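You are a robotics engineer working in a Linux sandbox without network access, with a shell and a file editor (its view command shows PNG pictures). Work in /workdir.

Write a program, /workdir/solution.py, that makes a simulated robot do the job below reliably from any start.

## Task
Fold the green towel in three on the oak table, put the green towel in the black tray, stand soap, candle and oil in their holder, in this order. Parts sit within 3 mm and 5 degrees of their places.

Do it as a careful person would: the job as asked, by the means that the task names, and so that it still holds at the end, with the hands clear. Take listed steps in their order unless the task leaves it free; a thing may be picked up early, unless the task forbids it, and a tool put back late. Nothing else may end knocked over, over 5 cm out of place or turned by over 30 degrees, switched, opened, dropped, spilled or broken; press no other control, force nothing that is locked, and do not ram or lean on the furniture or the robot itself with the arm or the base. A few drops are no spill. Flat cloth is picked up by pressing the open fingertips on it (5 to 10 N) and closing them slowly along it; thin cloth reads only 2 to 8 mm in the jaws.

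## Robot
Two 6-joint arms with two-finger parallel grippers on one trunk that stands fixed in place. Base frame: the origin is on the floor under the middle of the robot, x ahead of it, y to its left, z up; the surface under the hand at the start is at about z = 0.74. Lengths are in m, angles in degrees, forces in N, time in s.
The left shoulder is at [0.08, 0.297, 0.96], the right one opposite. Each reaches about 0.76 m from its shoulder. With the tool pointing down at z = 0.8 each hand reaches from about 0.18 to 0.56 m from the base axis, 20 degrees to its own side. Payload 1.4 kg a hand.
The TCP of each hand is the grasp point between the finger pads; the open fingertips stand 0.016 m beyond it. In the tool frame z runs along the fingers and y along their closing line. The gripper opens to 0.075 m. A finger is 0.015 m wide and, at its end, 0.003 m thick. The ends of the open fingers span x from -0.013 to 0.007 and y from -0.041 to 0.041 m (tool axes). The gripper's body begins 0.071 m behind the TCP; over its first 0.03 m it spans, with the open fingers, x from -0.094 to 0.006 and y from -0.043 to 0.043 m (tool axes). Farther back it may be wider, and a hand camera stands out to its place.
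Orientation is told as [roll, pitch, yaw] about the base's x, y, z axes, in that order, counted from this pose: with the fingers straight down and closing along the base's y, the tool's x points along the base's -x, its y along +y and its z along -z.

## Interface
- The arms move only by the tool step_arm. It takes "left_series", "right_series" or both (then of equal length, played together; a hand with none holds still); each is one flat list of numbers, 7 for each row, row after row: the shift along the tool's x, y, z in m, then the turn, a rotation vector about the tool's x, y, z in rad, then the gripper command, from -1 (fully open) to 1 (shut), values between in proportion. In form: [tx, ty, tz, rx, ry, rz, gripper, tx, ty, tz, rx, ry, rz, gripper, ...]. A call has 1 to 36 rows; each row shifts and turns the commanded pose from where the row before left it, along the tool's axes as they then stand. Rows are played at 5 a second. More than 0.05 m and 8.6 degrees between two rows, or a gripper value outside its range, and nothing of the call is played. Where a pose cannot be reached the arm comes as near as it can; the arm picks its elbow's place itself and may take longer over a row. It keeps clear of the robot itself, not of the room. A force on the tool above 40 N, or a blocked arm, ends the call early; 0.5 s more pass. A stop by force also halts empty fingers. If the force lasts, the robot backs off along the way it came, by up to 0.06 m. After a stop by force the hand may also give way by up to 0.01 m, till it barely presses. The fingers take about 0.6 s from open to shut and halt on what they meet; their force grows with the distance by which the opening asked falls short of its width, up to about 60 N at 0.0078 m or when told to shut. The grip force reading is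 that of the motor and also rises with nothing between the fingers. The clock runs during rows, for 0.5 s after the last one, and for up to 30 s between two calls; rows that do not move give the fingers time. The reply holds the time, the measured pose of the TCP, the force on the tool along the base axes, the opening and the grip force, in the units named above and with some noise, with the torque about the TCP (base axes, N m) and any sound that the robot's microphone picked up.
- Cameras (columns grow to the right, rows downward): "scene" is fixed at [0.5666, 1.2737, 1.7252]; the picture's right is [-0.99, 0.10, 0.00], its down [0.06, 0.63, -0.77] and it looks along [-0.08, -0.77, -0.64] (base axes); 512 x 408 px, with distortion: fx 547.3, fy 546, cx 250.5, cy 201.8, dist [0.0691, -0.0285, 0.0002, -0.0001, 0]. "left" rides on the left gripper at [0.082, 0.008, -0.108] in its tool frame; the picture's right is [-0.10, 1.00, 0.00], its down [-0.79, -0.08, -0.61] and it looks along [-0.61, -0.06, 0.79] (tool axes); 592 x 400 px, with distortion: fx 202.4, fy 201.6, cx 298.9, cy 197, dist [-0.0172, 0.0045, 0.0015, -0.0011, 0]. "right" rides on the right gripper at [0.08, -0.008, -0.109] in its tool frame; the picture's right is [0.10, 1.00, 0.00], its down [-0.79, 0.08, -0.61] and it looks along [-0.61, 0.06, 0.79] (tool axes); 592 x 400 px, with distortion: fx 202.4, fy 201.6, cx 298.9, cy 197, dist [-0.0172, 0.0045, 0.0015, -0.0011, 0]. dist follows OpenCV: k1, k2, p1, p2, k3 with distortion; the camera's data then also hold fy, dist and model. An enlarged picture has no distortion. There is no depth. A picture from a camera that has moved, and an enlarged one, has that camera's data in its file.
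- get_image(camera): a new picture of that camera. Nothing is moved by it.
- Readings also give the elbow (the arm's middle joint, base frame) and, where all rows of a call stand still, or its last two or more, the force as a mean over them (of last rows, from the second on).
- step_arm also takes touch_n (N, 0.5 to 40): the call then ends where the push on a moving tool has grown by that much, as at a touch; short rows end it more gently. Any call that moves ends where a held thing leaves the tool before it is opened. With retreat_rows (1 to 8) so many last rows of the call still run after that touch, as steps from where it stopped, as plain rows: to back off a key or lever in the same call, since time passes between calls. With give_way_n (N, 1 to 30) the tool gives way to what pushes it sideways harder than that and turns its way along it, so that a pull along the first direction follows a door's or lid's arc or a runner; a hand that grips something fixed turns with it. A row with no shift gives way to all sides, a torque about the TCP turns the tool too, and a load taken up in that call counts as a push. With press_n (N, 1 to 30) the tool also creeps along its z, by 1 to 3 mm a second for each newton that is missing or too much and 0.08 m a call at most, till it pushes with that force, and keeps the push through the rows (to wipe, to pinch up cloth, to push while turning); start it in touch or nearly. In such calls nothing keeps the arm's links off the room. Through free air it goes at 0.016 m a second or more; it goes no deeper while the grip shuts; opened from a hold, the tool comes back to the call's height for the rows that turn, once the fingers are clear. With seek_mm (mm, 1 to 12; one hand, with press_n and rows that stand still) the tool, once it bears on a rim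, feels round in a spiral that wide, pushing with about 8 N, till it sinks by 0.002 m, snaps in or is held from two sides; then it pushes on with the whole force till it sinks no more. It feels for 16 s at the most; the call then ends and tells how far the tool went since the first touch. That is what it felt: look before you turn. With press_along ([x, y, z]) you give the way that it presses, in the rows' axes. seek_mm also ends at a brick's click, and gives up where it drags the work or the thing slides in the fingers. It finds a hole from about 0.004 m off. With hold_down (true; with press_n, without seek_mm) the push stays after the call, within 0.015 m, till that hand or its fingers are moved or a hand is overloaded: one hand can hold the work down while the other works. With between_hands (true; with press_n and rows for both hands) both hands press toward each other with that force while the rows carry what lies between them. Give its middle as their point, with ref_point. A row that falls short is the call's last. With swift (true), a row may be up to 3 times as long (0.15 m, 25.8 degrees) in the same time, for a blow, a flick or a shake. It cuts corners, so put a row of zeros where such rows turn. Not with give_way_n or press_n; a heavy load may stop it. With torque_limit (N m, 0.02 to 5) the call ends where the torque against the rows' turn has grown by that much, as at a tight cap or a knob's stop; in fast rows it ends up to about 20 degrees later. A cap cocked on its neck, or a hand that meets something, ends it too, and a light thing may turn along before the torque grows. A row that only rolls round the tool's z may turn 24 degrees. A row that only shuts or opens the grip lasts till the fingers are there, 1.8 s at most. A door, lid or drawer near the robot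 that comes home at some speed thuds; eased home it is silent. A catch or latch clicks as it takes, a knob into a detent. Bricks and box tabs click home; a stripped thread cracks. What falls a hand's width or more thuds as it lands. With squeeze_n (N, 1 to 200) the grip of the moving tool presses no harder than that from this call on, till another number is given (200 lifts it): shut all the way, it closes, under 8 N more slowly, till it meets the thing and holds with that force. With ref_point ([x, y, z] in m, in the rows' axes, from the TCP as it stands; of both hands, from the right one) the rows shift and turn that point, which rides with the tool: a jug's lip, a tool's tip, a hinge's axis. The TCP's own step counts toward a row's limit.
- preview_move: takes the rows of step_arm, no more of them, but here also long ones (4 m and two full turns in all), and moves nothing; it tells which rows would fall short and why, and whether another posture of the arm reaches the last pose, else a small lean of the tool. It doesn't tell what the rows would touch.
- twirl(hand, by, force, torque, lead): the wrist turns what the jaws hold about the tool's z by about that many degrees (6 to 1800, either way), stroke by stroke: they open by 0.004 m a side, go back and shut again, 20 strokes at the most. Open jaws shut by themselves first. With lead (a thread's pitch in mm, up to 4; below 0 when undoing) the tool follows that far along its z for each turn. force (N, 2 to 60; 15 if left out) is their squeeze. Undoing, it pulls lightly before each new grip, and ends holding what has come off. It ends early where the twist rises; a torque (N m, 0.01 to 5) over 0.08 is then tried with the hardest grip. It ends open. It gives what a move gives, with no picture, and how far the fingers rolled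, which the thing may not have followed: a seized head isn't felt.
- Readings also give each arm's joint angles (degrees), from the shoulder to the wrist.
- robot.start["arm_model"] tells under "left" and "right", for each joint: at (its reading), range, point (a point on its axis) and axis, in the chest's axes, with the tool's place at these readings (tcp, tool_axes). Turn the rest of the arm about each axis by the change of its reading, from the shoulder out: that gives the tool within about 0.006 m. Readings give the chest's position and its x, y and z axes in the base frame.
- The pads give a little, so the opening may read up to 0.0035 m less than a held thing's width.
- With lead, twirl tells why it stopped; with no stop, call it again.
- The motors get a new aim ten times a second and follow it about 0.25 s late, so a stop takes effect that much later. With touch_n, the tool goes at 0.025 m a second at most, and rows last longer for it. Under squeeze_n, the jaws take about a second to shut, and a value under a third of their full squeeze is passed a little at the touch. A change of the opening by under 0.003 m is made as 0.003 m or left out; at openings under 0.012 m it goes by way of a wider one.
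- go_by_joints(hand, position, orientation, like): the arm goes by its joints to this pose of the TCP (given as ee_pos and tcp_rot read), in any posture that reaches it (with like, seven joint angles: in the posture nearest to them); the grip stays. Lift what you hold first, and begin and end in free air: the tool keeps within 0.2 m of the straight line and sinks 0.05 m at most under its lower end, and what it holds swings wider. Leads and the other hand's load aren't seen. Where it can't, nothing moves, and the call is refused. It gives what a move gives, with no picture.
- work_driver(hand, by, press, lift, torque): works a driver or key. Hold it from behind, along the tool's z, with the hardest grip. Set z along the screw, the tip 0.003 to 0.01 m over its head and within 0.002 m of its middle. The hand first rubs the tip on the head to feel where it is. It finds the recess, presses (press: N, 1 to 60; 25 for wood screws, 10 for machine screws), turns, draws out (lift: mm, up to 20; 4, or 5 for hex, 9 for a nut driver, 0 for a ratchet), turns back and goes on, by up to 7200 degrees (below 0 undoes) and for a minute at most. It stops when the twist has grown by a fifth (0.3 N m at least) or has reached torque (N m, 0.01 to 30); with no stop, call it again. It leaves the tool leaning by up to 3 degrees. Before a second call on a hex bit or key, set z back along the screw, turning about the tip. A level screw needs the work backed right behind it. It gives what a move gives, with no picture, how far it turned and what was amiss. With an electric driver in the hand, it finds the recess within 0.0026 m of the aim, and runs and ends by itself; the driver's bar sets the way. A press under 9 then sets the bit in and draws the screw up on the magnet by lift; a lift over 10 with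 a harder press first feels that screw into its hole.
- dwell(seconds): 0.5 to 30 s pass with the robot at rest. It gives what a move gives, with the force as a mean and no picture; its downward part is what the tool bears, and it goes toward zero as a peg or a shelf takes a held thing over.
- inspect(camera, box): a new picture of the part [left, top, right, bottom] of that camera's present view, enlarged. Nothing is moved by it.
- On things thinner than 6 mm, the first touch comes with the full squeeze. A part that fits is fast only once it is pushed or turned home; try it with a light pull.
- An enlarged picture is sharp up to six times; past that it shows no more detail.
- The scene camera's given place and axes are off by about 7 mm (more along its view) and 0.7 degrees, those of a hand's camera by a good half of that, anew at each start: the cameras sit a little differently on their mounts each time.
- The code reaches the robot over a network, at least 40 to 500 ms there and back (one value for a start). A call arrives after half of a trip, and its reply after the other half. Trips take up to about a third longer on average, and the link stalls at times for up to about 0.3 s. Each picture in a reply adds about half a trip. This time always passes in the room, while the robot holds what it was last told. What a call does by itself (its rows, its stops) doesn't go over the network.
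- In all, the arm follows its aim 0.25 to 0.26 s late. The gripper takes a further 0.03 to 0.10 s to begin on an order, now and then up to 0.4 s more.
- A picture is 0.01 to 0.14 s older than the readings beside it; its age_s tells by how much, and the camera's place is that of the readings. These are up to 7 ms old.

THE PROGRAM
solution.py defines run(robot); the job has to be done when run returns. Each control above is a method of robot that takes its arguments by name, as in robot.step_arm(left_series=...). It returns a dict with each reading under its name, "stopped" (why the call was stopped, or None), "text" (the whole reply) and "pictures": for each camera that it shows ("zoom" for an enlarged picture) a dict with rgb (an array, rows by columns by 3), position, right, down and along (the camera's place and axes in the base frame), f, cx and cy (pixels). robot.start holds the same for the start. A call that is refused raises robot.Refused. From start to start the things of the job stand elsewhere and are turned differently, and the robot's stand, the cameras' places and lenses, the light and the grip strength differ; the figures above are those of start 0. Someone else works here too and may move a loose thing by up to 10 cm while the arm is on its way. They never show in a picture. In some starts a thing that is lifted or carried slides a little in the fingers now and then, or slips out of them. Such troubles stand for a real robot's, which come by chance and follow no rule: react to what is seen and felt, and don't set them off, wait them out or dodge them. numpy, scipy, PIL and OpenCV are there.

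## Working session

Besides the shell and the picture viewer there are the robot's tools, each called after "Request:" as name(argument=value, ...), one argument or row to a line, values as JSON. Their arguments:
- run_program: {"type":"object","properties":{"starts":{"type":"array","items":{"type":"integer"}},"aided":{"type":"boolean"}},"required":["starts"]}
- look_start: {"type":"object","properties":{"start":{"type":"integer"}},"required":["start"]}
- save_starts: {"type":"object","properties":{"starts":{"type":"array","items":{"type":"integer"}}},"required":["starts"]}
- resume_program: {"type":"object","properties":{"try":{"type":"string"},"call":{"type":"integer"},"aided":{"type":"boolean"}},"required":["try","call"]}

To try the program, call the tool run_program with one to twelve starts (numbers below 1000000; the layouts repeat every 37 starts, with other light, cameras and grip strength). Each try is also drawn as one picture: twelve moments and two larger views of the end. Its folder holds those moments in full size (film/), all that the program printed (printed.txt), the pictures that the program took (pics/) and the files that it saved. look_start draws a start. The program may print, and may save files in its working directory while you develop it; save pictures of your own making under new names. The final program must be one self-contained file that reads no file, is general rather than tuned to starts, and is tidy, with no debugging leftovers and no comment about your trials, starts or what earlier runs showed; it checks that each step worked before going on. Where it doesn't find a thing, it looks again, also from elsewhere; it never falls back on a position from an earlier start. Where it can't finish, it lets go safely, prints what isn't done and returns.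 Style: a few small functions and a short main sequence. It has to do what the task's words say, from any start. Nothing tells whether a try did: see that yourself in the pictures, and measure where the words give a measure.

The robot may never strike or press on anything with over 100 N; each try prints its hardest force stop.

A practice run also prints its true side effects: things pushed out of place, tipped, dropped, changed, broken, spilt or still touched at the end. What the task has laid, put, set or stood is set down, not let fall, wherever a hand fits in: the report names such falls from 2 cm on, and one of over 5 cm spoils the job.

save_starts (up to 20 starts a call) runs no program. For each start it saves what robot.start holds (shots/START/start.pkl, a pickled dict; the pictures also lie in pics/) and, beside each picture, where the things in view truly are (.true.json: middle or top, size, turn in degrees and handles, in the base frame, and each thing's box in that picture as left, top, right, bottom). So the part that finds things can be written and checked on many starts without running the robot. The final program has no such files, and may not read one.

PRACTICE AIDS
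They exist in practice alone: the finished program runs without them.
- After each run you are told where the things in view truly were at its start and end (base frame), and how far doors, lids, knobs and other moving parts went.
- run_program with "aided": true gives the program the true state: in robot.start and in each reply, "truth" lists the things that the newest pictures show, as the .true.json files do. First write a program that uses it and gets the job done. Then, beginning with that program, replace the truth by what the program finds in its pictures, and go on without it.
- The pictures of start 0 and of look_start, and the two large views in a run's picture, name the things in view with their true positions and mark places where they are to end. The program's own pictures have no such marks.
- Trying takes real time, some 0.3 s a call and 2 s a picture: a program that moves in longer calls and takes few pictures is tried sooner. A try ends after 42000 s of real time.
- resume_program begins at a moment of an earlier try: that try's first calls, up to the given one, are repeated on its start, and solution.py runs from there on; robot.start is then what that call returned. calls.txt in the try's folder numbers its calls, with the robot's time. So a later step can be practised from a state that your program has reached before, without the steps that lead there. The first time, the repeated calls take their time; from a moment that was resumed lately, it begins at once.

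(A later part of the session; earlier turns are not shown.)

```bash
cd /workdir; cat dev/p0_core.py dev/p1_arm.py
```

```text
"""Fold the towel in three, lay it in the tray, then stand soap, candle and oil in their holder."""
from collections import namedtuple
from contextlib import suppress
from functools import cached_property, lru_cache
from itertools import chain, permutations, product

import cv2
import numpy as np
from scipy import ndimage, optimize
from scipy.spatial import ConvexHull, distance
from scipy.spatial.transform import Rotation

TABLE = 0.74
TABLE_SIZE = (0.69, 1.18)
TRAY_SIZE = (0.359, 0.229)
UP = np.array([0.0, 0.0, 1.0])
DOWN = np.diag([-1.0, 1.0, -1.0])
rad = np.radians


class Failed(Exception):
    """A step did not work."""


# ---------------------------------------------------------------- geometry

def norm(v):
    return float(np.linalg.norm(v))


def unit(v):
    return np.asarray(v, float) / max(norm(v), 1e-12)


def heading(angle):
    return np.array([np.cos(angle), np.sin(angle), 0.0])


def azimuth(v):
    return float(np.arctan2(v[1], v[0]))


def wrap(angle, period=2 * np.pi):
    return (angle + period / 2) % period - period / 2


def at(point, z):
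    return np.array([point[0], point[1], z], float)


def turn(vector):
    return cv2.Rodrigues(np.array(vector, float))[0]


def turn_between(a, b):
    return Rotation.from_matrix(a[:3, :3].T @ b[:3, :3]).as_rotvec()


def pose(p, R=np.eye(3)):
    T = np.eye(4)
    T[:3, :3], T[:3, 3] = R, p
    return T


def motion(x):
    """The pose given by a shift and a rotation vector."""
    return pose(x[:3], turn(x[3:6]))


def upright(p, yaw):
    return pose(p, turn(yaw * UP))


def inverse(T):
    return pose(-T[:3, :3].T @ T[:3, 3], T[:3, :3].T)


def shifted(T, by):
    return pose(T[:3, 3] + by, T[:3, :3])


def blend(a, b, share):
    return pose(a[:3, 3] + share * (b[:3, 3] - a[:3, 3]), a[:3, :3] @ turn(share * turn_between(a, b)))


def apply(T, points):
    return np.asarray(points, float) @ T[:3, :3].T + T[:3, 3]


def tool(yaw, tilt=0.0, toward=None):
    """Tool axes: fingers down, turned by yaw, then leaning by tilt so that they point toward an azimuth."""
    toward = yaw if toward is None else toward
    return turn(tilt * heading(toward - np.pi / 2)) @ turn(yaw * UP) @ DOWN


def outside(T, size, points):
    """Signed distance in the plane from a rectangle to points; below zero inside it."""
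    d = np.abs(apply(inverse(T), points)[..., :2]) - np.array(size[:2]) / 2
    return np.linalg.norm(np.maximum(d, 0), axis=-1) + np.minimum(d.max(-1), 0)


def ring(radius, z, centre=(0, 0), count=32):
    a = np.linspace(0, 2 * np.pi, count, endpoint=False)
    return np.column_stack([centre[0] + radius * np.cos(a), centre[1] + radius * np.sin(a), np.full(count, z)])


def rectangle(size, z=0.0, centre=(0, 0)):
    return np.array([[centre[0] + a * size[0] / 2, centre[1] + b * size[1] / 2, z]
                     for a, b in ((1, 1), (-1, 1), (-1, -1), (1, -1))])


def along_loop(loop, step):
    """Points spread along a closed polygon, and its direction at each."""
    points, ways = [], []
    for a, b in zip(loop, np.roll(loop, -1, 0)):
        count = max(1, round(norm(b - a) / step))
        points += [a + (b - a) * (i + 0.5) / count for i in range(count)]
        ways += [unit(b - a)] * count
    return np.array(points), np.array(ways)


# ---------------------------------------------------------------- kinematics

UPPER_ARM, FOREARM, WRIST_DROP = 0.264, 0.25224, 0.074
WRIST = np.array([-0.044, 0.0, -0.1663])
FOREARM_KINK = rad(13.76)
JOINT_RANGE = rad([[-140, -60, 26, -88, -88, -118], [140, 118, 146, 88, 88, 118]])


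def joints_for(shoulder, T, offsets=0.0):
    """Joint angles for a tool pose, and the degrees left to the nearest limit (below zero: out of reach)."""
    w = apply(T, WRIST) - shoulder
    swing = azimuth(w)
    M = turn(-swing * UP) @ T[:3, :3]
    pitch = np.arctan2(-M[0, 2], -M[2, 2])
    r = np.hypot(w[0], w[1]) - 0.02 + WRIST_DROP * np.sin(pitch)
    h = w[2] + WRIST_DROP * np.cos(pitch)
    c = (r * r + h * h - UPPER_ARM ** 2 - FOREARM ** 2) / (2 * UPPER_ARM * FOREARM)
    bend = np.arccos(np.clip(c, -1, 1))
    lift = np.arctan2(r, h) - np.arctan2(FOREARM * np.sin(bend), UPPER_ARM + FOREARM * np.cos(bend))
    q = np.array([swing, lift, bend, wrap(np.pi + pitch - lift - bend - FOREARM_KINK),
                  np.arcsin(np.clip(M[1, 2], -1, 1)), np.arctan2(-M[1, 0], M[1, 1])])
    slack = np.degrees(min((q - offsets - JOINT_RANGE[0]).min(), (JOINT_RANGE[1] - q + offsets).min()))
    return q, slack - 100 * max(abs(c) - 1, 0)


def pose_for(shoulder, q):
    pitch = q[1] + q[2] + q[3] + FOREARM_KINK - np.pi
    r = 0.02 + UPPER_ARM * np.sin(q[1]) + FOREARM * np.sin(q[1] + q[2]) - WRIST_DROP * np.sin(pitch)
    h = UPPER_ARM * np.cos(q[1]) + FOREARM * np.cos(q[1] + q[2]) - WRIST_DROP * np.cos(pitch)
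    R = turn(q[0] * UP) @ turn([0, pitch, 0]) @ turn([q[4], 0, 0]) @ turn(q[5] * UP) @ DOWN
    return pose(shoulder + r * heading(q[0]) + h * UP - R @ WRIST, R)


# ---------------------------------------------------------------- pictures

WOOD = np.array([1.0, 0.72, 0.42])


def pose_of_picture(picture):
    axes = np.column_stack([picture[key] for key in ("right", "down", "along")])
    return pose(picture["position"], Rotation.from_matrix(axes).as_matrix())


class View:
    """A picture with its camera model and the colour classes of its pixels."""

    def __init__(self, picture, gains=1.0):
        self.rgb = (picture["rgb"] * (np.ones(3) * gains / 255)).astype(np.float32)
        self.size = np.array(self.rgb.shape[1::-1])
        self.stated = self.T = pose_of_picture(picture)
        self.f = np.array([picture["f"], picture.get("fy", picture["f"])], float)
        self.c = np.array([picture["cx"], picture["cy"]], float)
        self.dist = np.array(picture.get("dist", np.zeros(5)), float)
        self.hidden = np.zeros(self.rgb.shape[:2], bool)

    def pixels(self, points, T=None):
        local = apply(inverse(self.T if T is None else T), points)
        x, y = np.moveaxis(local[..., :2] / np.maximum(local[..., 2:], 1e-3), -1, 0)
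        k1, k2, p1, p2, k3 = self.dist
        r2 = np.minimum(x * x + y * y, 4.0)
        gain = 1 + r2 * (k1 + r2 * (k2 + r2 * k3))
        near = r2 < 4.0
        u = x * gain + near * (2 * p1 * x * y + p2 * (r2 + 2 * x * x))
        v = y * gain + near * (2 * p2 * x * y + p1 * (r2 + 2 * y * y))
        return np.stack([u, v], -1) * self.f + self.c

    def rays(self, pixels):
        plain = (np.asarray(pixels, float) - self.c) / self.f
        flat = cv2.undistortPoints(plain.reshape(-1, 1, 2), np.eye(3), self.dist).reshape(plain.shape)
        return np.concatenate([flat, np.ones_like(flat[..., :1])], -1) @ self.T[:3, :3].T

    def on_plane(self, pixels, z=TABLE):
        rays = self.rays(pixels)
        return self.T[:3, 3] + rays * (z - self.T[2, 3]) / np.minimum(rays[..., 2:], -1e-3)

    def shows(self, pixels, border=0):
        return np.all((pixels >= border) & (pixels <= self.size - 1 - border), axis=-1)

    def scale(self, point):
        """Pixels per metre at a point."""
        return self.f[0] / max(apply(inverse(self.T), point)[2], 0.02)

    def cover(self, points, border=0):
        """The pixels covered by the convex hull of some points, with a border so many pixels wide."""
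        image = np.zeros(self.size[::-1], np.uint8)
        loop = cv2.convexHull(np.clip(self.pixels(points), -1e4, 1e4).round().astype(np.int32))
        cv2.fillConvexPoly(image, loop, 1)
        cv2.polylines(image, [loop], True, 1, int(np.clip(2 * border, 1, 250)))
        return image > 0

    @cached_property
    def smooth(self):
        return cv2.split(cv2.GaussianBlur(self.rgb, (0, 0), 0.7))

    @cached_property
    def hsv(self):
        return cv2.split(cv2.cvtColor(cv2.merge(self.smooth), cv2.COLOR_RGB2HSV))

    def mask(self, colour):
        h, s, v = self.hsv
        return {"wood": lambda: (h > 26) & (h < 40) & (s > 0.49) & (s < 0.75) & (v > 0.3),
                "bare": lambda: (h > 22) & (h < 42) & (s > 0.46) & (v > 0.2),
                "black": lambda: (v < 0.2) | ((s < 0.4) & (v < 0.62) & ((h < 50) | (s < 0.15))),
                "towel": lambda: (h > 38) & (h < 170) & (np.log(cv2.merge(self.smooth) + 0.02) @ [-0.62, 1, -0.38] > 0.06),
                "hem": lambda: (h > 20) & (h < 70) & (s > 0.1) & (s < 0.46) & (v > 0.3),
                "soap": lambda: (h > 265) & (h < 358) & (s > 0.12) & (s < 0.55) & (v > 0.2),
                "candle": lambda: ((h < 21) | (h > 355)) & (s > 0.58) & (v > 0.25),
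                "oil": lambda: (h > 205) & (h < 262) & (s > 0.35) & (v > 0.12)}[colour]()

    def contrast(self, name):
        """An image in which the named thing is brighter than what lies round it; what is hidden is left out."""
        r, g, b = self.smooth
        image = {"table": lambda: r - b, "tray": lambda: b - r, "holder": lambda: b, "stone": lambda: b / (g + 0.1),
                 "soap": lambda: np.clip(3 * (b - g) / (r + g + b + 0.1), -0.15, 0.12),
                 "candle": lambda: np.clip((r - 1.5 * g) / (r + g + 0.1), -0.03, 0.2),
                 "oil": lambda: np.clip((b - 0.42 * r) / (r + b + 0.04) + np.maximum(0.5 - r / np.median(r), 0), -0.03, 0.35),
                 }[name]()
        return np.where(self.hidden, np.nan, image)


def sample(image, pixels):
    """Values of an image at pixels, zero outside of it."""
    pixels = np.clip(pixels, -1e4, 1e4).astype(np.float32)
    grid = pixels if pixels.ndim == 3 else pixels[None]
    values = cv2.remap(np.asarray(image, np.float32), grid, None, cv2.INTER_LINEAR)
    return values if pixels.ndim == 3 else values[0]


def plan_grid(T, half, step):
    """A square grid of points in the x-y plane of a pose; columns run along its x."""
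    line = np.arange(-round(half / step), round(half / step) + 1) * step
    x, y = np.meshgrid(line, line)
    return apply(T, np.stack([x, y, 0 * x], -1))


def white_balance(picture):
    """Gains that give the oak its usual colour in this camera."""
    view = View(picture)
    colours = sample(view.rgb, view.pixels(plan_grid(pose([0.53, -0.1, TABLE]), 0.25, 0.005))).reshape(-1, 3)
    oak = colours[(colours[:, 0] > 1.5 * colours[:, 2]) & (colours[:, 0] > 1.15 * colours[:, 1]) & (colours[:, 0] > 0.3)]
    return WOOD / np.median(oak / oak[:, :1], axis=0) if len(oak) > 50 else np.ones(3)


def blobs(mask, least):
    """Pixel lists of a mask's connected parts, the largest first."""
    count, labels, stats, _ = cv2.connectedComponentsWithStats(mask.astype(np.uint8))
    order = sorted(range(1, count), key=lambda i: -stats[i, cv2.CC_STAT_AREA])
    return [np.argwhere(labels == i)[:, ::-1].astype(float) for i in order if stats[i, cv2.CC_STAT_AREA] >= least]


def hull_middle(pixels):
    """Centre and area of the convex hull of some pixels."""
    m = cv2.moments(cv2.convexHull((pixels - pixels[0]).astype(np.float32)))
    return pixels[0] + np.array([m["m10"], m["m01"]]) / max(m["m00"], 1e-9), m["m00"]


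# ---------------------------------------------------------------- cameras and arms

TIP, WIDEST = 0.016, 0.075
CAMERA_PLACE = np.array([0.081, 0.0, -0.109])
DECK, POSTS = np.array([0.17, 0.44, 0.872]), np.array([[0.06, 0.3], [0.0, 0.0], [0.06, -0.3]])
ELBOW_ROOM = 0.012
USUAL_SAG = rad([0.3, 0.25, 0.6, 0.3])


class Camera:
    """Takes pictures and gives them their calibrated pose."""

    def __init__(self, robot, name, leeway):
        self.robot, self.name = robot, name
        self.leeway, self.errors = leeway, np.zeros(len(leeway))
        self.first = pose_of_picture(robot.start["pictures"][name])
        self.gains = white_balance(robot.start["pictures"][name])

    def look(self):
        return self.view_of(self.robot.get_image(camera=self.name)["pictures"][self.name])

    def zoom(self, view, points):
        """An enlarged picture of the part of the present view that holds some points."""
        pixels = np.clip(view.pixels(points), 0, view.size - 1)
        half = (view.size - 1) / 2 * np.clip((np.ptp(pixels, axis=0) / view.size).max(), 1 / 6, 1)
        middle = np.clip((pixels.min(0) + pixels.max(0)) / 2, half, view.size - 1 - half)
        reply = self.robot.inspect(camera=self.name, box=[int(v) for v in np.r_[middle - half, middle + half]])
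        return self.view_of(reply["pictures"]["zoom"], view)

    def view_of(self, picture, whole=None):
        view = View(picture, self.gains)
        view.source, view.lens = self, (whole or view).stated
        view.T = self.camera_pose(view)
        return view


class SceneCamera(Camera):
    def __init__(self, robot):
        super().__init__(robot, "scene", np.r_[0.007, 0.007, 0.012, rad([0.7, 0.7, 0.7, 1.5])])

    def camera_pose(self, view):
        return upright(0, self.errors[6]) @ self.first @ motion(self.errors) @ inverse(self.first) @ view.stated


def gravity_loads(q):
    """How hard gravity turns the four joints that carry the hand, each on a scale of about one."""
    pitch = q[1] + q[2] + q[3] + FOREARM_KINK - np.pi
    hand = -0.8 * np.sin(pitch) - 0.1 * np.cos(pitch)
    fore = np.sin(q[1] + q[2]) + 0.35 * hand
    return np.array([np.sin(q[1]) + 0.6 * fore, fore, hand, -np.sin(q[4]) * np.cos(pitch)])


def hand_parts(width):
    """The two fingers and the body of the gripper, as corners of convex shapes in the tool frame."""
    finger = np.array([[x, width / 2 + y, z] for z, xs, thick in (
        (TIP, (-0.011, 0.005), 0.003), (-0.04, (-0.025, 0.011), 0.017), (-0.064, (-0.03, 0.011), 0.021))
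        for x in xs for y in (0, thick)])
    return finger, finger * [1, -1, 1], np.array(list(product((-0.094, 0.01), (-0.043, 0.043), (-0.067, -0.1))))


CAMERA_BODY = np.array(list(product((0.064, 0.1), (-0.024, 0.024), (-0.095, -0.13))))
ENVELOPE = np.vstack([list(product(np.linspace(*xs, 4), np.linspace(-half, half, 5), zs)) for xs, half, zs in (
    ((-0.011, 0.005), 0.039, [TIP]), ((-0.018, 0.008), 0.046, [-0.012]), ((-0.088, 0.01), 0.062, [-0.047, -0.079]),
    ((0.065, 0.096), 0.008, [-0.112, -0.135]), ((-0.061, -0.027), 0.017, [-0.13, -0.16, -0.19]))])


@lru_cache(None)
def hand_faces(width):
    return [ConvexHull(part).equations for part in hand_parts(width) + (CAMERA_BODY,)]


def clearance(T, width, points):
    """How far a hand with this opening keeps from some points."""
    local = apply(inverse(T), points)
    return min((local @ faces[:, :3].T + faces[:, 3]).max(1).min(initial=1.0) for faces in hand_faces(round(width, 3)))


def lowest_point(T):
    return apply(T, np.vstack(hand_parts(WIDEST) + (CAMERA_BODY,)))[:, 2].min()


class Arm(Camera):
    """An arm with its hand camera. Its errors are those of the joints, their sag, the camera and the shoulder."""

    def __init__(self, robot, name):
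        super().__init__(robot, name, np.r_[rad([1.0] * 3 + [2.0] * 3), rad([0.3] * 4), [0.005] * 3, rad([0.4] * 3),
                                            [0.002] * 3, rad([0.4, 0.9, 0.3])])
        self.side = 1 if name == "left" else -1
        self.shoulder = np.array([0.06, 0.3 * self.side, 0.96])
        self.opening, self.other, self.wall = WIDEST, None, pose([2.0, 0, 0])
        self.take(robot.start)
        self.mount = inverse(self.read) @ self.first

    def take(self, reply):
        axes = Rotation.from_euler("xyz", reply[self.name + "_tcp_rot"], degrees=True).as_matrix() @ DOWN
        self.read = pose(reply[self.name + "_ee_pos"], axes)
        self.width = reply[self.name + "_grip_width"]

    def slip(self, q):
        return self.errors[:6] + np.r_[0, (USUAL_SAG + self.errors[6:10]) * gravity_loads(q), 0]

    def stand(self):
        return pose(self.shoulder) @ motion(self.errors[16:]) @ pose(-self.shoulder)

    def to_true(self, read):
        q = joints_for(self.shoulder, read)[0]
        return self.stand() @ pose_for(self.shoulder, q + self.slip(q))

    def to_read(self, T):
        q = joints_for(self.shoulder, inverse(self.stand()) @ T)[0]
        return pose_for(self.shoulder, q - self.slip(q))

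    @property
    def T(self):
        return self.to_true(self.read)

    @property
    def tip(self):
        return apply(self.T, TIP * UP)

    def hand_pose(self, view):
        return self.to_true(view.lens @ inverse(self.mount))

    def camera_pose(self, view):
        on_mount = pose(CAMERA_PLACE) @ motion(self.errors[10:16]) @ pose(-CAMERA_PLACE) @ self.mount
        return self.hand_pose(view) @ on_mount @ inverse(view.lens) @ view.stated

    def view_of(self, picture, whole=None):
        view = super().view_of(picture, whole)
        view.hand = self.hand_pose(view)
        view.hidden = np.any([view.cover(apply(view.hand, part), view.f[0] / 60) for part in hand_parts(self.width)], 0)
        return view

    def slack(self, T):
        return joints_for(self.shoulder, T, self.errors[:6])[1]

    def within_range(self, read):
        """A pose as read, leant outward about the fingertips or else bent, as far as the joints' ranges ask."""
        tip, axis = pose(apply(read, TIP * UP)), heading(self.bearing(read[:3, 3]) - np.pi / 2)
        leant = (tip @ pose(0, turn(lean * axis)) @ inverse(tip) @ read for lean in rad(np.arange(0, 15, 0.5)))
        bent = pose_for(self.shoulder, np.clip(joints_for(self.shoulder, read)[0], *JOINT_RANGE))
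        return next((T for T in leant if joints_for(self.shoulder, T)[1] >= 0), bent)

    def bearing(self, point):
        return azimuth(point - self.shoulder)

    def nearer(self, point, reach):
        """The shift toward the shoulder that brings a point within some reach."""
        return min(reach - norm((point - self.shoulder)[:2]), 0) * heading(self.bearing(point))

    def balls(self, T):
        """Balls (x, y, z, radius) that enclose the arm in a pose."""
        q = joints_for(self.shoulder, T)[0]
        out = heading(q[0])
        elbow = self.shoulder + (0.02 + UPPER_ARM * np.sin(q[1])) * out + UPPER_ARM * np.cos(q[1]) * UP
        wrist = elbow + FOREARM * (np.sin(q[1] + q[2]) * out + np.cos(q[1] + q[2]) * UP)
        links = np.vstack([np.linspace(self.shoulder, elbow, 5), np.linspace(elbow, wrist, 6)[1:]])
        hand = apply(T, [WRIST, [-0.044, 0, -0.1], [-0.005, 0, -0.045], [0, 0, 0], [0.03, 0, -0.12], CAMERA_PLACE])
        motor = hand[0] + 0.06 * np.cross(unit(hand[0] - wrist), heading(q[0] + np.pi / 2))
        return np.column_stack([np.vstack([links, motor, hand]), [0.045] * 8 + [0.052, 0.055, 0.045, 0.045, 0.062, 0.042, 0.025, 0.025, 0.034]])

    def reaches(self, T, slack=8):
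        """Whether a pose lies well within the joints' ranges and keeps the hand off the wall and the robot's body."""
        if self.slack(T) < slack or apply(inverse(self.wall) @ T, ENVELOPE)[:, 0].max() > 0:
            return False
        hand = apply(self.to_read(T), ENVELOPE)
        return (np.abs(hand) > DECK).any(1).all() and distance.cdist(hand[:, :2], POSTS).min() > 0.07

    def off_wall(self, T):
        """A pose, drawn back till the whole arm is on this side of the wall."""
        balls = np.vstack([self.balls(T), np.pad(apply(T, ENVELOPE), ((0, 0), (0, 1)))])
        return shifted(T, -(apply(inverse(self.wall), balls[:, :3])[:, 0] + balls[:, 3]).max(initial=0) * self.wall[:3, 0])

    def allows(self, T, slack=8, room=ELBOW_ROOM):
        """Whether it reaches a pose clear of the other arm, as that stands now."""
        return self.reaches(T, slack) and gap_between({self: T, self.other: self.other.T}) > room

    def eased(self, T):
        """A pose, or else the nearest one farther out or farther to the arm's own side that it allows."""
        out, aside = heading(self.bearing(T[:3, 3])), np.array([0.0, self.side, 0.0])
        steps = sorted(product(np.arange(0, 0.11, 0.02), repeat=2), key=sum)
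        return next((U for U in (shifted(T, a * out + b * aside) for a, b in steps) if self.allows(U, 2)), T)

    def leaning(self, point, yaw=None, least=0, slack=8):
        """The pose with the fingertips at a point, leaning out or in no more than it must; None out of reach."""
        toward = self.bearing(point)
        for tilt in rad(np.r_[least:125:2, -2:-40:-2]):
            T = pose(point, tool(toward if yaw is None else yaw, tilt, toward)) @ pose(-TIP * UP)
            if self.slack(T) >= slack:
                return T
        return None

    def raised(self, T, height):
        """A pose lifted till the whole hand is above a height, leaning outward where the reach asks for it."""
        axis, least = heading(self.bearing(T[:3, 3]) - np.pi / 2), min(self.slack(T), 6)
        leant = [pose(T[:3, 3], turn(lean * axis) @ T[:3, :3]) for lean in rad(range(0, 60, 3))]
        lifted = (shifted(U, max(height - lowest_point(U), 0) * UP) for U in leant)
        return next((U for U in lifted if self.slack(U) >= least - 0.01), shifted(T, max(height - lowest_point(T), 0) * UP))

    def parked(self):
        return self.leaning(self.shoulder + 0.25 * heading(self.side * rad(100)) + 0.05 * UP, least=16)

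    def arc(self, T, start=None, count=12):
        """Poses on the way to a pose on which all joints turn evenly."""
        a, b = (joints_for(self.shoulder, end)[0] for end in (self.T if start is None else start, T))
        return [pose_for(self.shoulder, q) for q in np.linspace(a, b, count + 1)[1:]]


def gap_between(poses):
    """How far the two arms keep from each other in the given poses."""
    a, b = (arm.balls(arm.to_read(T)) for arm, T in poses.items())
    return float((np.linalg.norm(a[:, None, :3] - b[:, :3], axis=-1) - a[:, None, 3] - b[:, 3]).min())


# ---------------------------------------------------------------- motion

def play(rows, **options):
    """Play rows of (pose as read, opening) for one arm or both; returns why it stopped early, or None."""
    last = {arm: arm.read for arm in rows}
    for first in range(0, len(next(iter(rows.values()))), 36):
        series = {arm: [] for arm in rows}
        for arm in rows:
            for T, arm.opening in rows[arm][first:first + 36]:
                series[arm] += [*apply(inverse(last[arm]), T[:3, 3]), *turn_between(last[arm], T),
                                np.clip(1 - 2 * arm.opening / WIDEST, -1, 1)]
                last[arm] = T
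        try:
            reply = arm.robot.step_arm(**{a.name + "_series": [float(v) for v in series[a]] for a in rows}, **options)
        except arm.robot.Refused as refusal:
            raise Failed(f"a move was refused: {refusal}")
        for arm in rows:
            arm.take(reply)
        if reply["stopped"]:
            return reply["stopped"]
    return None


def rows_along(paths, step, rest):
    """Rows that take arms in step through lists of true poses, and then let them rest."""
    stations = {arm: [arm.read] + [arm.to_read(T) for T in path] for arm, path in paths.items()}
    lengths = np.max([[max(norm(b[:3, 3] - a[:3, 3]) / step, norm(turn_between(a, b)) / min(0.13, 5 * step), 1e-6)
                       for a, b in zip(poses, poses[1:])] for poses in stations.values()], axis=0)
    marks = np.r_[0, np.cumsum(lengths)]
    places = np.interp(np.linspace(0, marks[-1], int(marks[-1]) + 2)[1:], marks, np.arange(len(marks)))
    rows, last = {arm: [] for arm in paths}, {arm: arm.read for arm in paths}
    for place in np.r_[places, [places[-1]] * rest]:
        i = min(int(place), len(lengths) - 1)
        now = {arm: arm.within_range(arm.off_wall(blend(poses[i], poses[i + 1], place - i))) for arm, poses in stations.items()}
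        parts = 1 + int(max(max(norm((T - last[arm])[:3, 3]) / 0.049, norm(turn_between(T, last[arm])) / 0.148) for arm, T in now.items()))
        for arm, T in now.items():
            rows[arm] += [(blend(last[arm], T, (part + 1) / parts), arm.opening) for part in range(parts)]
        last = now
    return rows


def move(paths, step=0.04, rest=0):
    """Take one arm, or both in step, through lists of true poses, by rows no longer than step."""
    for _ in range(2):
        stopped = play(rows_along(paths, step, rest))
        if stopped:
            raise Failed("a move was stopped: " + stopped)
        paths = {arm: path[-1:] for arm, path in paths.items()}
        short = max(norm((arm.T - path[0])[:3, 3]) for arm, path in paths.items())
        if not 0.03 < short < 0.09:
            break
        log('OFF', round(short, 3)) #D
    if short > 0.03:
        raise Failed("a hand did not get where it was sent")


def settle(arm, T, within=0.001):
    """Go straight to a nearby pose, and make up for what the soft joints fall short by, unless something is in the way."""
    gaps = [np.inf]
    for _ in range(4):
        move({arm: [T]}, step=0.02, rest=1)
        gaps.append(norm((arm.T - T)[:3, 3]))
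        if not within < gaps[-1] < max(0.7 * gaps[-2], 0.003):
            return


def set_jaws(arms, opening, rows=4, **options):
    return play({arm: [(arm.read, value) for value in np.linspace(min(arm.width, WIDEST), opening, rows + 1)[1:]]
                 for arm in arms}, **options)


def press(arms, force, openings, wiggle=0.0):
    """Let hands sink straight down till they bear on something with a force, while the jaws take some openings."""
    rows = {arm: [(shifted(arm.read, wiggle * (i < 9) * heading(1.4 * i)) @ pose([0.0006 * (i % 2 == 0), 0, 0]), value)
                  for i, value in enumerate(openings)] for arm in arms}
    return play(rows, press_n=force, press_along=[float(v) for v in -unit(sum(arm.T[2, :3] for arm in arms))])
```

```bash
cd /workdir; cat dev/p4_cell.py dev/p6_lane.py dev/dbg.py; cat dev/t52.py dev/t58.py dev/ed.py
```

```text
# ---------------------------------------------------------------- the work place

CLEAR = TABLE + 0.13
TRUNK = rectangle(2 * DECK, DECK[2] - 0.01), np.vstack([ring(0.04, DECK[2]), ring(0.04, 1.45)])


class Cell:
    """The robot and what it knows of the things on the table."""

    def __init__(self, robot):
        self.robot = robot
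        self.left, self.right = self.arms = Arm(robot, "left"), Arm(robot, "right")
        self.left.other, self.right.other = self.right, self.left
        self.scene = SceneCamera(robot)
        self.things, self.lane, self.heap = new_things(), None, np.zeros((0, 3))
        self.folded, self.homes = False, {}
        self.items = [self.things[name] for name in ITEMS]
        self.table, self.tray, self.holder = (self.things[name] for name in ("table", "tray", "holder"))
        self.seated = self.holder.load

    def obstacles(self, *left_out):
        return np.vstack([thing.skin for thing in self.things.values() if thing not in left_out + (self.table,)])


def way_to(arm, T):
    """Poses that lead up from the table, across above all things, and down to a pose."""
    start = arm.raised(arm.T, CLEAR)
    return [start] + [arm.eased(arm.raised(station, CLEAR)) for station in arm.arc(arm.raised(T, CLEAR), start)] + [T]


def travel(goals, rest=0):
    move({arm: way_to(arm, T) for arm, T in goals.items()}, step=0.045, rest=rest)


def park(*arms):
    """Take arms out of the way, first apart if they stand close together."""
    if len(arms) == 2 and gap_between({arm: arm.T for arm in arms}) < 0.03:
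        move({arm: [shifted(arm.T, [0, 0.035 * arm.side, 0.005])] for arm in arms})
    goals = {arm: arm.parked() for arm in arms if norm(arm.T[:3, 3] - arm.parked()[:3, 3]) > 0.03}
    if goals:
        travel(goals)


def look_down(arm, point, height=0.32):
    """Take a hand over a point of the table, or as near to that as it can, and look at the point."""
    toward = arm.bearing(point)
    for back, aside, lower in sorted(product(np.arange(-0.1, 0.4, 0.03), np.arange(0, 0.2, 0.03), (0, 0.04, 0.08, 0.12)), key=norm):
        place = at(point, TABLE + height - lower) - back * heading(toward) + [0, aside * arm.side, 0]
        T = looking_at(at(point, TABLE), place, toward)
        if arm.allows(T) and all(arm.allows(U, -20, 0.035) for U in arm.arc(T)[-5:]):
            travel({arm: T}, rest=1)
            return arm.look()
    raise Failed(f"the {arm.name} hand finds no place to look from")


def surroundings(thing, border):
    return (thing.points[:, None] + ring(border, 0, count=8)).reshape(-1, 3)


def hidden_by_robot(cell, view):
    """The pixels of a view that the robot itself may take up."""
    image = view.hidden.astype(np.uint8)
    for part in TRUNK if view.source is cell.scene else ():
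        image |= view.cover(part)
    for arm in cell.arms:
        balls = arm.balls(arm.T)[:10 if arm is view.source else None]
        for ball in balls[apply(inverse(view.T), balls[:, :3])[:, 2] > 0.1]:
            middle = np.clip(view.pixels(ball[:3]), -1e4, 1e4).astype(int).tolist()
            cv2.circle(image, middle, int(ball[3] * view.scale(ball[:3])), 1, -1)
    return image > 0


def hidden_by_items(cell, thing, view, border):
    """The pixels of a view in which items may stand before a thing."""
    hidden, eye = np.zeros_like(view.hidden), view.T[:3, 3]
    for item in cell.items:
        before = thing is cell.holder or norm(item.middle - eye) < norm(thing.middle - eye)
        if before and apply(inverse(view.T), item.middle)[2] > 0:
            hidden |= view.cover(item.points, border * view.scale(item.middle))
    return hidden


def close_view(cell, camera, thing, border=0.03):
    """An enlarged view of a thing, without the parts that the arms or other items hide."""
    view = camera.zoom(camera.look(), surroundings(thing, border))
    view.hidden = hidden_by_robot(cell, view) | hidden_by_items(cell, thing, view, 0.003)
    return view


def spot(cell, thing, view):
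    return {"tray": spot_tray, "holder": spot_holder}.get(thing.name, spot_item)(thing, view, cell.table)


def scene_views(cell, view):
    """The scene camera's view and enlarged parts of it that cover the table, each with the whole view."""
    yield view, view
    for y, x in product((0.4, 0.05, -0.35), (-0.17, 0.17)):
        yield cell.scene.zoom(view, apply(cell.table.T, rectangle((0.42, 0.46), 0.03, (x, y)))), view


def nearest_arm(cell, point):
    return min(cell.arms, key=lambda arm: norm(point - arm.shoulder))


def hand_views(cell, first):
    """Views of the whole table from the hands' cameras, beginning at a point."""
    points = apply(cell.table.T, list(product((-0.24, -0.06, 0.12), (0.35, 0.0, -0.35), [0.0])))
    for point in [first] + sorted(points, key=lambda point: norm(point - first)):
        arm = nearest_arm(cell, point)
        park(arm.other)
        yield (look_down(arm, point),) * 2


def find(cell, thing, overview, roughly):
    """Look for a thing with the scene camera, then with the hands' cameras; returns a close view that it matches well enough."""
    before, large = thing.T, thing is cell.tray
    for part, whole in chain(scene_views(cell, overview), hand_views(cell, (cell.table if before is None else thing).middle)):
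        part.hidden = hidden_by_robot(cell, part)
        if spot(cell, thing, part):
            close = whole.source.zoom(whole, surroundings(thing, 0.04))
            close.hidden = hidden_by_robot(cell, close)
            share = sharpen(thing, close, 0.0 if close.source is cell.scene or close.source.errors.any() else 0.012)
            shown = sample(~close.hidden, close.pixels(thing.skin)).mean()
            log('find', thing.name, whole.source.name, round(share, 2), round(shown, 2)); dump(cell, 'find', close, thing) #D
            if (roughly or share >= LEAST_MATCH[thing.name]) and shown > (0.45 if large else 0.8):
                park(*cell.arms)
                return close
        thing.T = before
    raise Failed(f"the {thing.name} is not to be seen")


def survey(cell, things, roughly=False):
    """Find some things, with the arms out of the way; returns a view of each."""
    park(*cell.arms)
    overview = cell.scene.look()
    return {thing: find(cell, thing, overview, roughly) for thing in things}


def survey_all(cell):
    """Find the table and all things on it; returns a view of each."""
    park(*cell.arms)
    view = cell.scene.look()
    view.hidden = hidden_by_robot(cell, view)
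    cell.table.T = best_rectangle(view, cell.table, view.mask("wood") * 0.5, rad(np.arange(-60, 61, 2)), 0.012)[1]
    refine(cell.table, [view], (0.03, 0.015, 0.008))
    cell.left.wall = cell.right.wall = cell.table.T @ pose([TABLE_SIZE[0] / 2, 0, 0])
    return {cell.table: view, **survey(cell, [cell.tray, cell.holder] + cell.items)}


def tour(cell, arm):
    """Views of the things from many poses of one hand."""
    views = []
    for T in tour_poses(arm, cell.things):
        travel({arm: T}, rest=1)
        views.append(arm.look())
    park(arm)
    return views


def get_bearings(cell, failures):
    """Find all things, and calibrate the arms and cameras on them while none of them moves."""
    for camera in (*cell.arms, cell.scene) if failures else ():
        camera.errors, cell.holder.T = 0 * camera.errors, None
    misfit = calibrate(survey_all(cell), [tour(cell, arm) for arm in cell.arms], cell.things)
    places = {thing: thing.middle for thing in [cell.tray, cell.holder] + cell.items[:2]}
    survey_all(cell)
    log("misfit", misfit, [round(1000 * norm(thing.middle - place)) for thing, place in places.items()]) #D
    if misfit > 1 or any(norm(thing.middle - place) > 0.012 for thing, place in places.items()):
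        raise Failed("the cameras' views do not agree")


# ---------------------------------------------------------------- where to fold

def patch(lane, near, far, right=-WIDTH / 2, left=WIDTH / 2):
    """Pose and size of a rectangle in a lane."""
    return lane @ pose([(near + far) / 2, (left + right) / 2, 0]), (far - near, left - right)


def side_lean(arm, frame):
    """How far a hand leans to its own side when both hold an edge: the more, the farther it has to reach across."""
    return rad(np.interp(arm.side * apply(inverse(frame), arm.shoulder)[1], (0.34, 0.54), (8, 32)))


def intrusion(cell, lane, points):
    """How far points lie within the room that the towel and the hands need; below zero outside of it."""
    return -outside(*patch(lane, -0.15, 0.34, -0.5, WIDTH / 2 + 0.09 + 0.15 * side_lean(cell.left, lane)), points)


def lane_cost(cell, lane):
    """How poorly a lane suits: for want of room or reach, or for the items that stand in it."""
    place, size = patch(lane, -0.04, 0.28)
    corners = apply(place, rectangle(size))
    rim = -outside(cell.table.T, TABLE_SIZE, corners).max()
    if rim < 0.02 or corners[:, 0].min() < 0.255:
        return np.inf
    room = [outside(place, size, thing.skin).min() for thing in (cell.tray, cell.holder)]
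    reach = max(norm((apply(lane, [0.15, arm.side * 0.125, 0]) - arm.shoulder)[:2]) for arm in cell.arms)
    items, yaw = sum(intrusion(cell, lane, item.middle) > 0 for item in cell.items), azimuth(lane[:3, 0])
    wants = [0.06 - rim, 0.29 - corners[:, 0].min(), 0.04 - room[0], 0.06 - room[1], reach - 0.48, reach - 0.57]
    return (np.maximum(wants, 0) / 0.02) ** 2 @ [1.5, 0.7, 2, 1.5, 0.2, 3] + 0.5 * items + 4 * abs(yaw) + 12 * yaw ** 2


def choose_lane(cell):
    """Where to fold: the middle of the near side of the folded towel, with x pointing away from the robot."""
    lanes = [upright([x, y, TABLE], rad(yaw)) for x, y, yaw in product(
        np.arange(0.28, 0.46, 0.01), np.arange(-0.33, 0.25, 0.01), range(-25, 26, 5))]
    return min(lanes, key=lambda lane: lane_cost(cell, lane))


# ---- development harness (not part of the final program)
import sys, time, pickle, traceback, os
np.set_printoptions(precision=3, suppress=True, linewidth=220)
NAMES={'table':'oak table','tray':'black tray','holder':'stone holder','soap':'guest soap','candle':'votive candle','oil':'bath oil','towel':'green towel'}
class Spy:
    def __init__(s, robot):
        s.r, s.start, s.Refused, s.n, s.truth, s.t0 = robot, robot.start, robot.Refused, 0, {}, time.time()
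        s.note(robot.start)
    def note(s, r):
        for t in r.get('truth', []) or []: s.truth[t['name']] = t
    def __getattr__(s, name):
        def call(**kw):
            t = time.time(); r = getattr(s.r, name)(**kw); s.n += 1; s.note(r)
            if 'time' in r and 'left_ee_pos' in r:
                arms = [a for a in ('left', 'right') if a + '_series' in kw]
                extra = [l for l in r['text'].split('\n') if 'short' in l or not l.startswith(('left', 'right', 'chest', 'time', 'stopped'))]
                print('  #%d t=%.0f/%.0f' % (s.n, r['time'], time.time() - s.t0), *['%s%d %s w%.1f F%s' % (a[0].upper(), len(kw[a + '_series']) // 7, np.array(r[a + '_ee_pos']), 1000 * r[a + '_grip_width'], np.round(r[a + '_ft_force']).astype(int)) for a in arms],
                      {k: v for k, v in kw.items() if 'series' not in k} or '', (r['stopped'] or '')[:110], extra or '', [r[a + '_joint angles'] for a in arms] if 'force on' in (r['stopped'] or '') or 'blocked' in (r['stopped'] or '') or 'short by' in r['text'] else '')
            return r
        return call
def log(*a): print(' '.join(map(str, a)).replace('np.float64', '').replace('array', ''))
def save_state(cell, tag):
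    d = dict(n=cell.robot.n, read=[a.read[:3, 3] for a in cell.arms], first=cell.scene.first, errors=[c.errors for c in (cell.left, cell.right, cell.scene)], things={k: t.T for k, t in cell.things.items()},
             opening=[a.opening for a in cell.arms], start=cell.robot.start, extra=getattr(cell, 'extra', {}), lane=cell.lane, homes={t.name: T for t, T in cell.homes.items()}, seated={i.name: T for i, T in cell.seated.items()})
    pickle.dump(d, open('state_%s.pkl' % tag, 'wb')); pickle.dump(d, open('state_%s.%d.pkl' % (tag, cell.robot.n), 'wb')); print('STATE', tag, 'call', cell.robot.n)
def load_state(robot, tag):
    """Find the saved state that belongs to this resumed moment."""
    import glob
    now = robot.start
    for f in sorted(glob.glob('/workdir/runs/*/state_%s.*pkl' % tag), reverse=True):
        d = pickle.load(open(f, 'rb'))
        if 'read' not in d or max(norm(p - now[a + '_ee_pos']) for p, a in zip(d['read'], ('left', 'right'))) > 0.004: continue
        print('loaded', f)
        robot.start = d['start']; cell = Cell(robot); robot.n = d['n']
        for c, e in zip((cell.left, cell.right, cell.scene), d['errors']): c.errors = e
        for k, T in d['things'].items(): cell.things[k].T = T
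        cell.homes = {cell.things[n]: T for n, T in d.get('homes', {}).items()}
        for a, o in zip(cell.arms, d['opening']): a.take(now); a.opening = o
        cell.extra, cell.lane = d['extra'], d.get('lane'); cell.seated.update({cell.things[n]: T for n, T in d.get('seated', {}).items()})
        cell.left.wall = cell.right.wall = cell.table.T @ pose([TABLE_SIZE[0] / 2, 0, 0])
        return cell
def truth(cell, name):
    return cell.robot.truth.get(NAMES[name])
def mine(cell, p):
    """True points in the calibrated frame."""
    return apply(upright(0, cell.scene.errors[6]), p) + getattr(cell, 'extra', {}).get('gauge', 0)
def report_things(cell):
    cell.extra['gauge'] = 0
    cell.extra['gauge'] = at(np.mean([cell.things[n].T[:3, 3] - mine(cell, truth(cell, n)['centre']) for n in ('soap', 'candle')], 0), 0)
    for n, t in cell.things.items():
        k = truth(cell, n) or (cell.robot.truth.get('guest tray') if n == 'tray' else None)
        if k and t.T is not None:
            print('   ', n, ((t.T[:2, 3] - mine(cell, k.get('centre', k.get('top')))[:2]) * 1000).round(1),
                  round(wrap(np.degrees(azimuth(t.T[:3, 0]) - cell.scene.errors[6]) - k['yaw'] - (90 if n in ('table', 'tray') else 0), 360 if n == 'holder' else 180), 1))
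def img8(v): return np.ascontiguousarray((np.clip(v.rgb if hasattr(v, 'rgb') else v, 0, 1) * 255).astype(np.uint8))
SHOT = [0]
def shot(im, tag):
    SHOT[0] += 1; cv2.imwrite('dbg_%02d_%s.png' % (SHOT[0], tag), (im if getattr(im, 'dtype', 0) == np.uint8 else img8(im))[..., ::-1])
def run(robot):
    sys.stdout = open('log.txt', 'w', buffering=1)
    try: experiment(Spy(robot))
    except Exception: traceback.print_exc(file=sys.stdout); print('EXC', file=sys.stderr)
def corners(cell, tag=None, c=None, size=0.36):
    v = cell.scene.look()
    t = truth(cell, 'towel')
    k = mine(cell, np.array(t['own_corners'])) if t else np.zeros((0, 3))
    if tag:
        m = np.array(c)
        z = cell.scene.zoom(v, [m + d for d in ring(size, 0, count=8) * 0.8] + [m + [0, 0, 0.1]]); im = img8(z)
        for i, p in enumerate(z.pixels(k)): cv2.putText(im, str(i), tuple(np.clip(p, -999, 999).astype(int)), 0, 0.5, (255, 0, 0), 1)
        shot(im, tag)
    return k
def handshot(arm, tag):
    shot(img8(arm.look())[:300, 100:490].copy(), tag)
def show_plan(cell, plan, tag, marks=()):
    """Top view: robot at the bottom, its left on the left."""
    im = np.zeros((*plan.grid.shape[:2], 3), np.uint8)
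    for v in plan.views:
        px = v.pixels(plan.grid); ok = v.shows(px, 1) & (sample(hidden_by_robot(cell, v), px) < 0.5); im[ok] = img8(sample(v.rgb, px))[ok]
    cv2.drawContours(im, cv2.findContours(plan.mask.astype(np.uint8), cv2.RETR_LIST, cv2.CHAIN_APPROX_NONE)[0], -1, (0, 0, 255), 1)
    px = lambda p: tuple(int(round(a)) for a in plan.cell_of(p))
    for tip in plan.tips: cv2.line(im, px(tip.point), px(tip.point + 0.03 * tip.inward), (0, 255, 255), 1)
    for p in marks: cv2.circle(im, px(p), 7, (255, 255, 255), 1)
    t = truth(cell, 'towel')
    if t:
        for i, p in enumerate(mine(cell, np.array(t['own_corners']))): cv2.circle(im, px(p), 2, (255, 0, 0) if p[2] < 0.76 else (255, 0, 255), -1)
    im = np.ascontiguousarray(im.transpose(1, 0, 2)[::-1, ::-1])
    shot(im, tag)
    if tag in ('heap', 'trail', 'flaps', 'close'):
        with open('plans.pkl', 'ab') as f: pickle.dump(dict(tag=tag, n=SHOT[0], mid=plan.grid.mean((0, 1)), masks=np.packbits([plan.mask, plan.cream, plan.unseen, plan.wood], axis=-1), loop=plan.loop, marks=marks, hands=[a.tip for a in cell.arms], k=mine(cell, np.array(t['own_corners'])) if t else None), f)
def true_pose(cell, thing):
    k = truth(cell, thing.name)
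    if k and 'gauge' in cell.extra: return upright(mine(cell, k.get('centre', k.get('top'))), rad(k.get('yaw', 0)) + cell.scene.errors[6])
def true_error(cell, thing):
    T = true_pose(cell, thing)
    if T is not None: return np.r_[1000 * (thing.middle - T[:3, 3]), wrap(np.degrees(azimuth(thing.T[:3, 0]) - azimuth(T[:3, 0])), 180) * (thing.name in ('soap', 'holder'))].round(1)
def true_in_holder(cell, item):
    H, T = true_pose(cell, cell.holder), true_pose(cell, item)
    if T is not None:
        R = inverse(H) @ T; return item.name, (1000 * (R[:2, 3] - SEATS[item.name])).round(1), round(T[2, 3] - item.size[2] / 2 - TABLE, 4), round(wrap(np.degrees(azimuth(R[:3, 0])), 180), 1)
def show_fit(view, things, tag):
    im = img8(view); im[view.hidden] //= 2
    for t in things:
        loops = [t.outline(view)] + ([rectangle(s, PLATE + h, SEATS[n]) if not r else ring(r, PLATE + h, SEATS[n]) for n, (s, r, h) in RIMS.items()] if t.name == 'holder' else [])
        for l in loops: cv2.polylines(im, [(np.clip(view.pixels(apply(t.T, l)), -1e4, 1e4) * 16).round().astype(np.int32)], True, (0, 255, 255), 1, cv2.LINE_AA, 4)
    shot(im, tag)
def in_tray(cell):
    t = truth(cell, 'towel')
    if not t: return ''
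    F = true_pose(cell, cell.tray); F = F if F is not None else cell.tray.T @ upright(0, np.pi / 2)
    return (1000 * apply(inverse(F), mine(cell, t['centre']))[:2]).round()
def attempt(f, *a):
    try: return f(*a) or True
    except Failed as e: print('FAILED', f.__name__, e, [x.name for x in traceback.extract_tb(e.__traceback__)][1:])
def grips(cell):
    if 'truth' not in cell.robot.start: return ''
    k = corners(cell); out = []
    for a in filter(holds_cloth, cell.arms):
        d = np.linalg.norm(k - a.tip, axis=1); out.append('%s:c%d@%d' % (a.name[0], d.argmin(), 1000 * d.min()))
    return ' '.join(out)
def pack_truth(cell):
    t = truth(cell, 'towel')
    if not t: return ''
    k = mine(cell, np.array(t['own_corners'])); lo = k[np.argsort(k[:, 2])[:2]]; e = lo[0] - lo[1]; F = upright(at(lo.mean(0), TABLE), azimuth(e))
    k = apply(inverse(F), k[np.argsort(k[:, 2])]); k[:, 1] = abs(k[:, 1])
    return (1000 * k).round().astype(int).tolist(), t['lies_open'], t['top_z']
def dump(cell, tag, view, thing):
    with open('views.pkl', 'ab') as f:
        pickle.dump(dict(tag=tag, name=thing.name, jpg=cv2.imencode('.jpg', img8(view), [1, 97, cv2.IMWRITE_JPEG_SAMPLING_FACTOR, cv2.IMWRITE_JPEG_SAMPLING_FACTOR_444])[1], T=view.T, f=view.f, c=view.c, hidden=np.packbits(view.hidden), hand=getattr(view, 'hand', None), things={k: t.T for k, t in cell.things.items()}, true=true_pose(cell, thing), raw=truth(cell, thing.name)), f)
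def in_lane(cell):
    if 'truth' not in cell.robot.start: return ''
    k = apply(inverse(cell.lane), corners(cell)); k = k[np.argsort(k[:, 2])]
    k = np.vstack([p[np.argsort(-p[:, 1])] for p in (k[:2], k[2:])])
    return (1000 * k).round().astype(int).tolist()
def start_number(robot):
    p = np.array(robot.start['pictures']['scene']['position'])
    return min(map(int, os.listdir('/workdir/shots')), key=lambda n: norm(p - pickle.load(open('/workdir/shots/%d/start.pkl' % n, 'rb'))['pictures']['scene']['position']))
def quick_cell(robot):
    """A cell with the calibration of an earlier run of the same start."""
    import glob
    cell = Cell(robot); cell.extra = {}; print('START', start_number(robot))
    for f in sorted(glob.glob('/workdir/runs/*/state_cal.pkl'), reverse=True):
        try: d = pickle.load(open(f, 'rb'))
        except Exception: continue
        if 'first' in d and np.allclose(d['first'], cell.scene.first) and len(d['errors'][0]) == len(cell.left.errors):
            for c, e in zip((cell.left, cell.right, cell.scene), d['errors']): c.errors = e
            for k, T in d['things'].items(): cell.things[k].T = T
            cell.extra = d['extra']; break
    else:
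        persist(cell, get_bearings, 3)
        if 'truth' in robot.start: report_things(cell)
    cell.left.wall = cell.right.wall = cell.table.T @ pose([TABLE_SIZE[0] / 2, 0, 0]); log('TABLE', cell.table.T[:2, 3], round(np.degrees(azimuth(cell.table.T[:3, 0])), 1))
    save_state(cell, 'cal')
    return cell
def hang_shot(cell, holder, tag):
    arm = holder.other; ims = []
    for place in ([0.3, 0.28 * arm.side, holder.tip[2] - 0.17], [0.58, 0.25 * arm.side, holder.tip[2] - 0.17]):
        place = np.array(place); toward = azimuth(holder.tip - place)
        T = max((pose(place, tool(toward + rad(d), rad(t))) for d in (0, 10, -10, 20, -20) for t in (105, 95)), key=lambda T: min(arm.slack(T), 3))
        try: move({arm: arm.arc(T)}, rest=1)
        except Failed: pass
        ims.append(img8(arm.look())[:290, 170:430][::-1, ::-1])
    shot(np.ascontiguousarray(np.hstack(ims)), tag)
    log('CORNERS', tag, (1000 * (corners(cell) - holder.tip)).round().astype(int).tolist())
def tauten(cell, n=10):
    L, R = cell.arms; pulls = []; d = unit(at(L.tip - R.tip, 0)); out = []
    for i in range(n):
        r = cell.robot.step_arm(left_series=[*(L.read[:3, :3].T @ d * 0.004), 0, 0, 0, 1] + [0, 0, 0, 0, 0, 0, 1], right_series=[*(R.read[:3, :3].T @ d * -0.004), 0, 0, 0, 1] + [0, 0, 0, 0, 0, 0, 1])
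        L.take(r); R.take(r); pulls.append((np.array(r['right_ft_force']) - r['left_ft_force']) @ d / 2)
        out.append('%.3f:%.1f' % (norm(L.tip - R.tip), pulls[-1]))
        if pulls[-1] > min(pulls) + 3.5: break
    print('tauten', *out)
    return norm(L.tip - R.tip)
def corner_error(cell, p):
    t = truth(cell, 'towel')
    if not t: return ''
    k = mine(cell, np.array(t['own_corners'])); return (1000 * (p - k[np.linalg.norm(k - p, axis=1).argmin()])).round().astype(int)
import glob,re,sys
ab={'a corner of the towel is out of reach':'reach','no second corner':'nocorner','trails behind':'notrail','does not lie flat':'notflat','does not lie open':'notopen',"end does not lie":'endflat','left the tool':'slip','slipped':'slip','folded in three':'notfolded','folded in the tray':'tray','cannot be pinched':'nopinch'}
g=n=g0=n0=0
for p in sorted(glob.glob('/workdir/runs/%s_start*/log.txt'%sys.argv[1].zfill(3))):
    s=open(p).read(); print(p.split('/')[-2][9:], 'Traceback' in s and 'EXC' or '')
    for t in re.split(r'\nTRY ',s)[1:]:
        o=[]
        for l in t.splitlines():
            w=l.split()
            if l.startswith('P '): o.append(w[1]+':'+next((x[2:] for x in w if x.startswith(w[1]+':')),'x'))
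            if l.startswith('LONGEDGE'): o.append('| %s%d'%('near' if w[1]=='-1' else 'far',1000*float(w[2])))
            if l.startswith('S '): o.append('S'+w[1])
            if l.startswith('FLAP'): o.append('F%d'%(1000*float(w[1])))
            if l.startswith(('TURNED','REPEG','SWAP','AGAIN')): o.append(w[0].lower()+('%d/%d'%(100*float(w[1]),100*float(w[2])) if w[1:] else ''))
            if l.startswith('GOOD'): o.append('GOOD'); break
            if l.startswith('FAILED'):
                k=next((v for a,v in ab.items() if a in l),l[7:60]); st=re.findall(r"'(\w+)'",l[l.rindex('['):])
                o.append(k.upper()+('@'+'/'.join(st[-3:-1]) if k in('reach','slip','nopinch') or k not in ab.values() else '')); break
        print('   ',' '.join(o))
        if t[0]=='0': n0+=1; g0+='GOOD' in o
        else: n+=1; g+='GOOD' in o
print(g0,n0,g,n)
exec(open('/workdir/dev/off.py').read())
import os
ims=[]
for st,n in ((67,35),(60,37),(60,54),(60,60),(2014,26)):
    d='/workdir/runs/069_start%d'%st; c=run_cell(d); s=pickle.load(open(d+'/state_fail.pkl','rb')); c.lane=s['lane']
    c.left.wall=c.right.wall=c.table.T@pose([TABLE_SIZE[0]/2,0,0])
    fs=sorted(glob.glob(d+'/pics/*.png'),key=lambda f:int(os.path.basename(f).split('_')[0])); names=[os.path.basename(f).split('_')[1][:-4] for f in fs]
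    idx=[i for i in range(len(fs)) if names[i:i+5]==['right','left','left','scene','zoom']]
    longs=sorted(int(os.path.basename(f).split('_')[1]) for f in glob.glob(d+'/dbg_*_long.png'))
    i=idx[longs.index(n)]; views=[]
    for f,nm in zip(fs[i:i+3],names[i:]):
        a=getattr(c,nm); p=picture(f); a.read=pose_of_picture(p)@inverse(a.mount); a.width=0.055; views.append(a.view_of(p))
    whole=c.scene.view_of(picture(fs[i+3])); views=[c.scene.view_of(picture(fs[i+4]),whole)]+views
    mid=apply(flap_place(c,FAR),[0,-0.18,0])
    for vs in [[v] for v in views]+[views]:
        plan=Plan(c,vs,mid,0.36); v=vs[-1]; px=v.pixels(plan.grid); im=np.uint8(np.clip(sample(v.rgb,px),0,1)*255); im[sample(hidden_by_robot(c,v),px)>0.5]//=2
        im[plan.unseen,2]=255
        for tip in plan.tips: cv2.line(im,tuple(plan.cell_of(tip.point).astype(int)),tuple(plan.cell_of(tip.point+0.03*tip.inward).astype(int)),(255,0,0),2)
        ims.append(np.ascontiguousarray(im.transpose(1,0,2)[::-1,::-1]))
sheet(ims,5,300)
import re
def sub(path, old, new, count=1):
    path='/workdir/dev/'+path+'.py'
    s=open(path).read(); assert old in s, (path, old[:60]); open(path,'w').write(s.replace(old,new,count))
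def redef(path, name, new):
    path='/workdir/dev/'+path+'.py'
    s=open(path).read(); m=re.search(r'^def %s\(.*?\n(?=\n\n|\Z)'%name, s, re.S|re.M); assert m,name
    open(path,'w').write(s[:m.start()]+new.strip('\n')+'\n'+s[m.end():] if new else s[:m.start()]+s[m.end()+2:])
```

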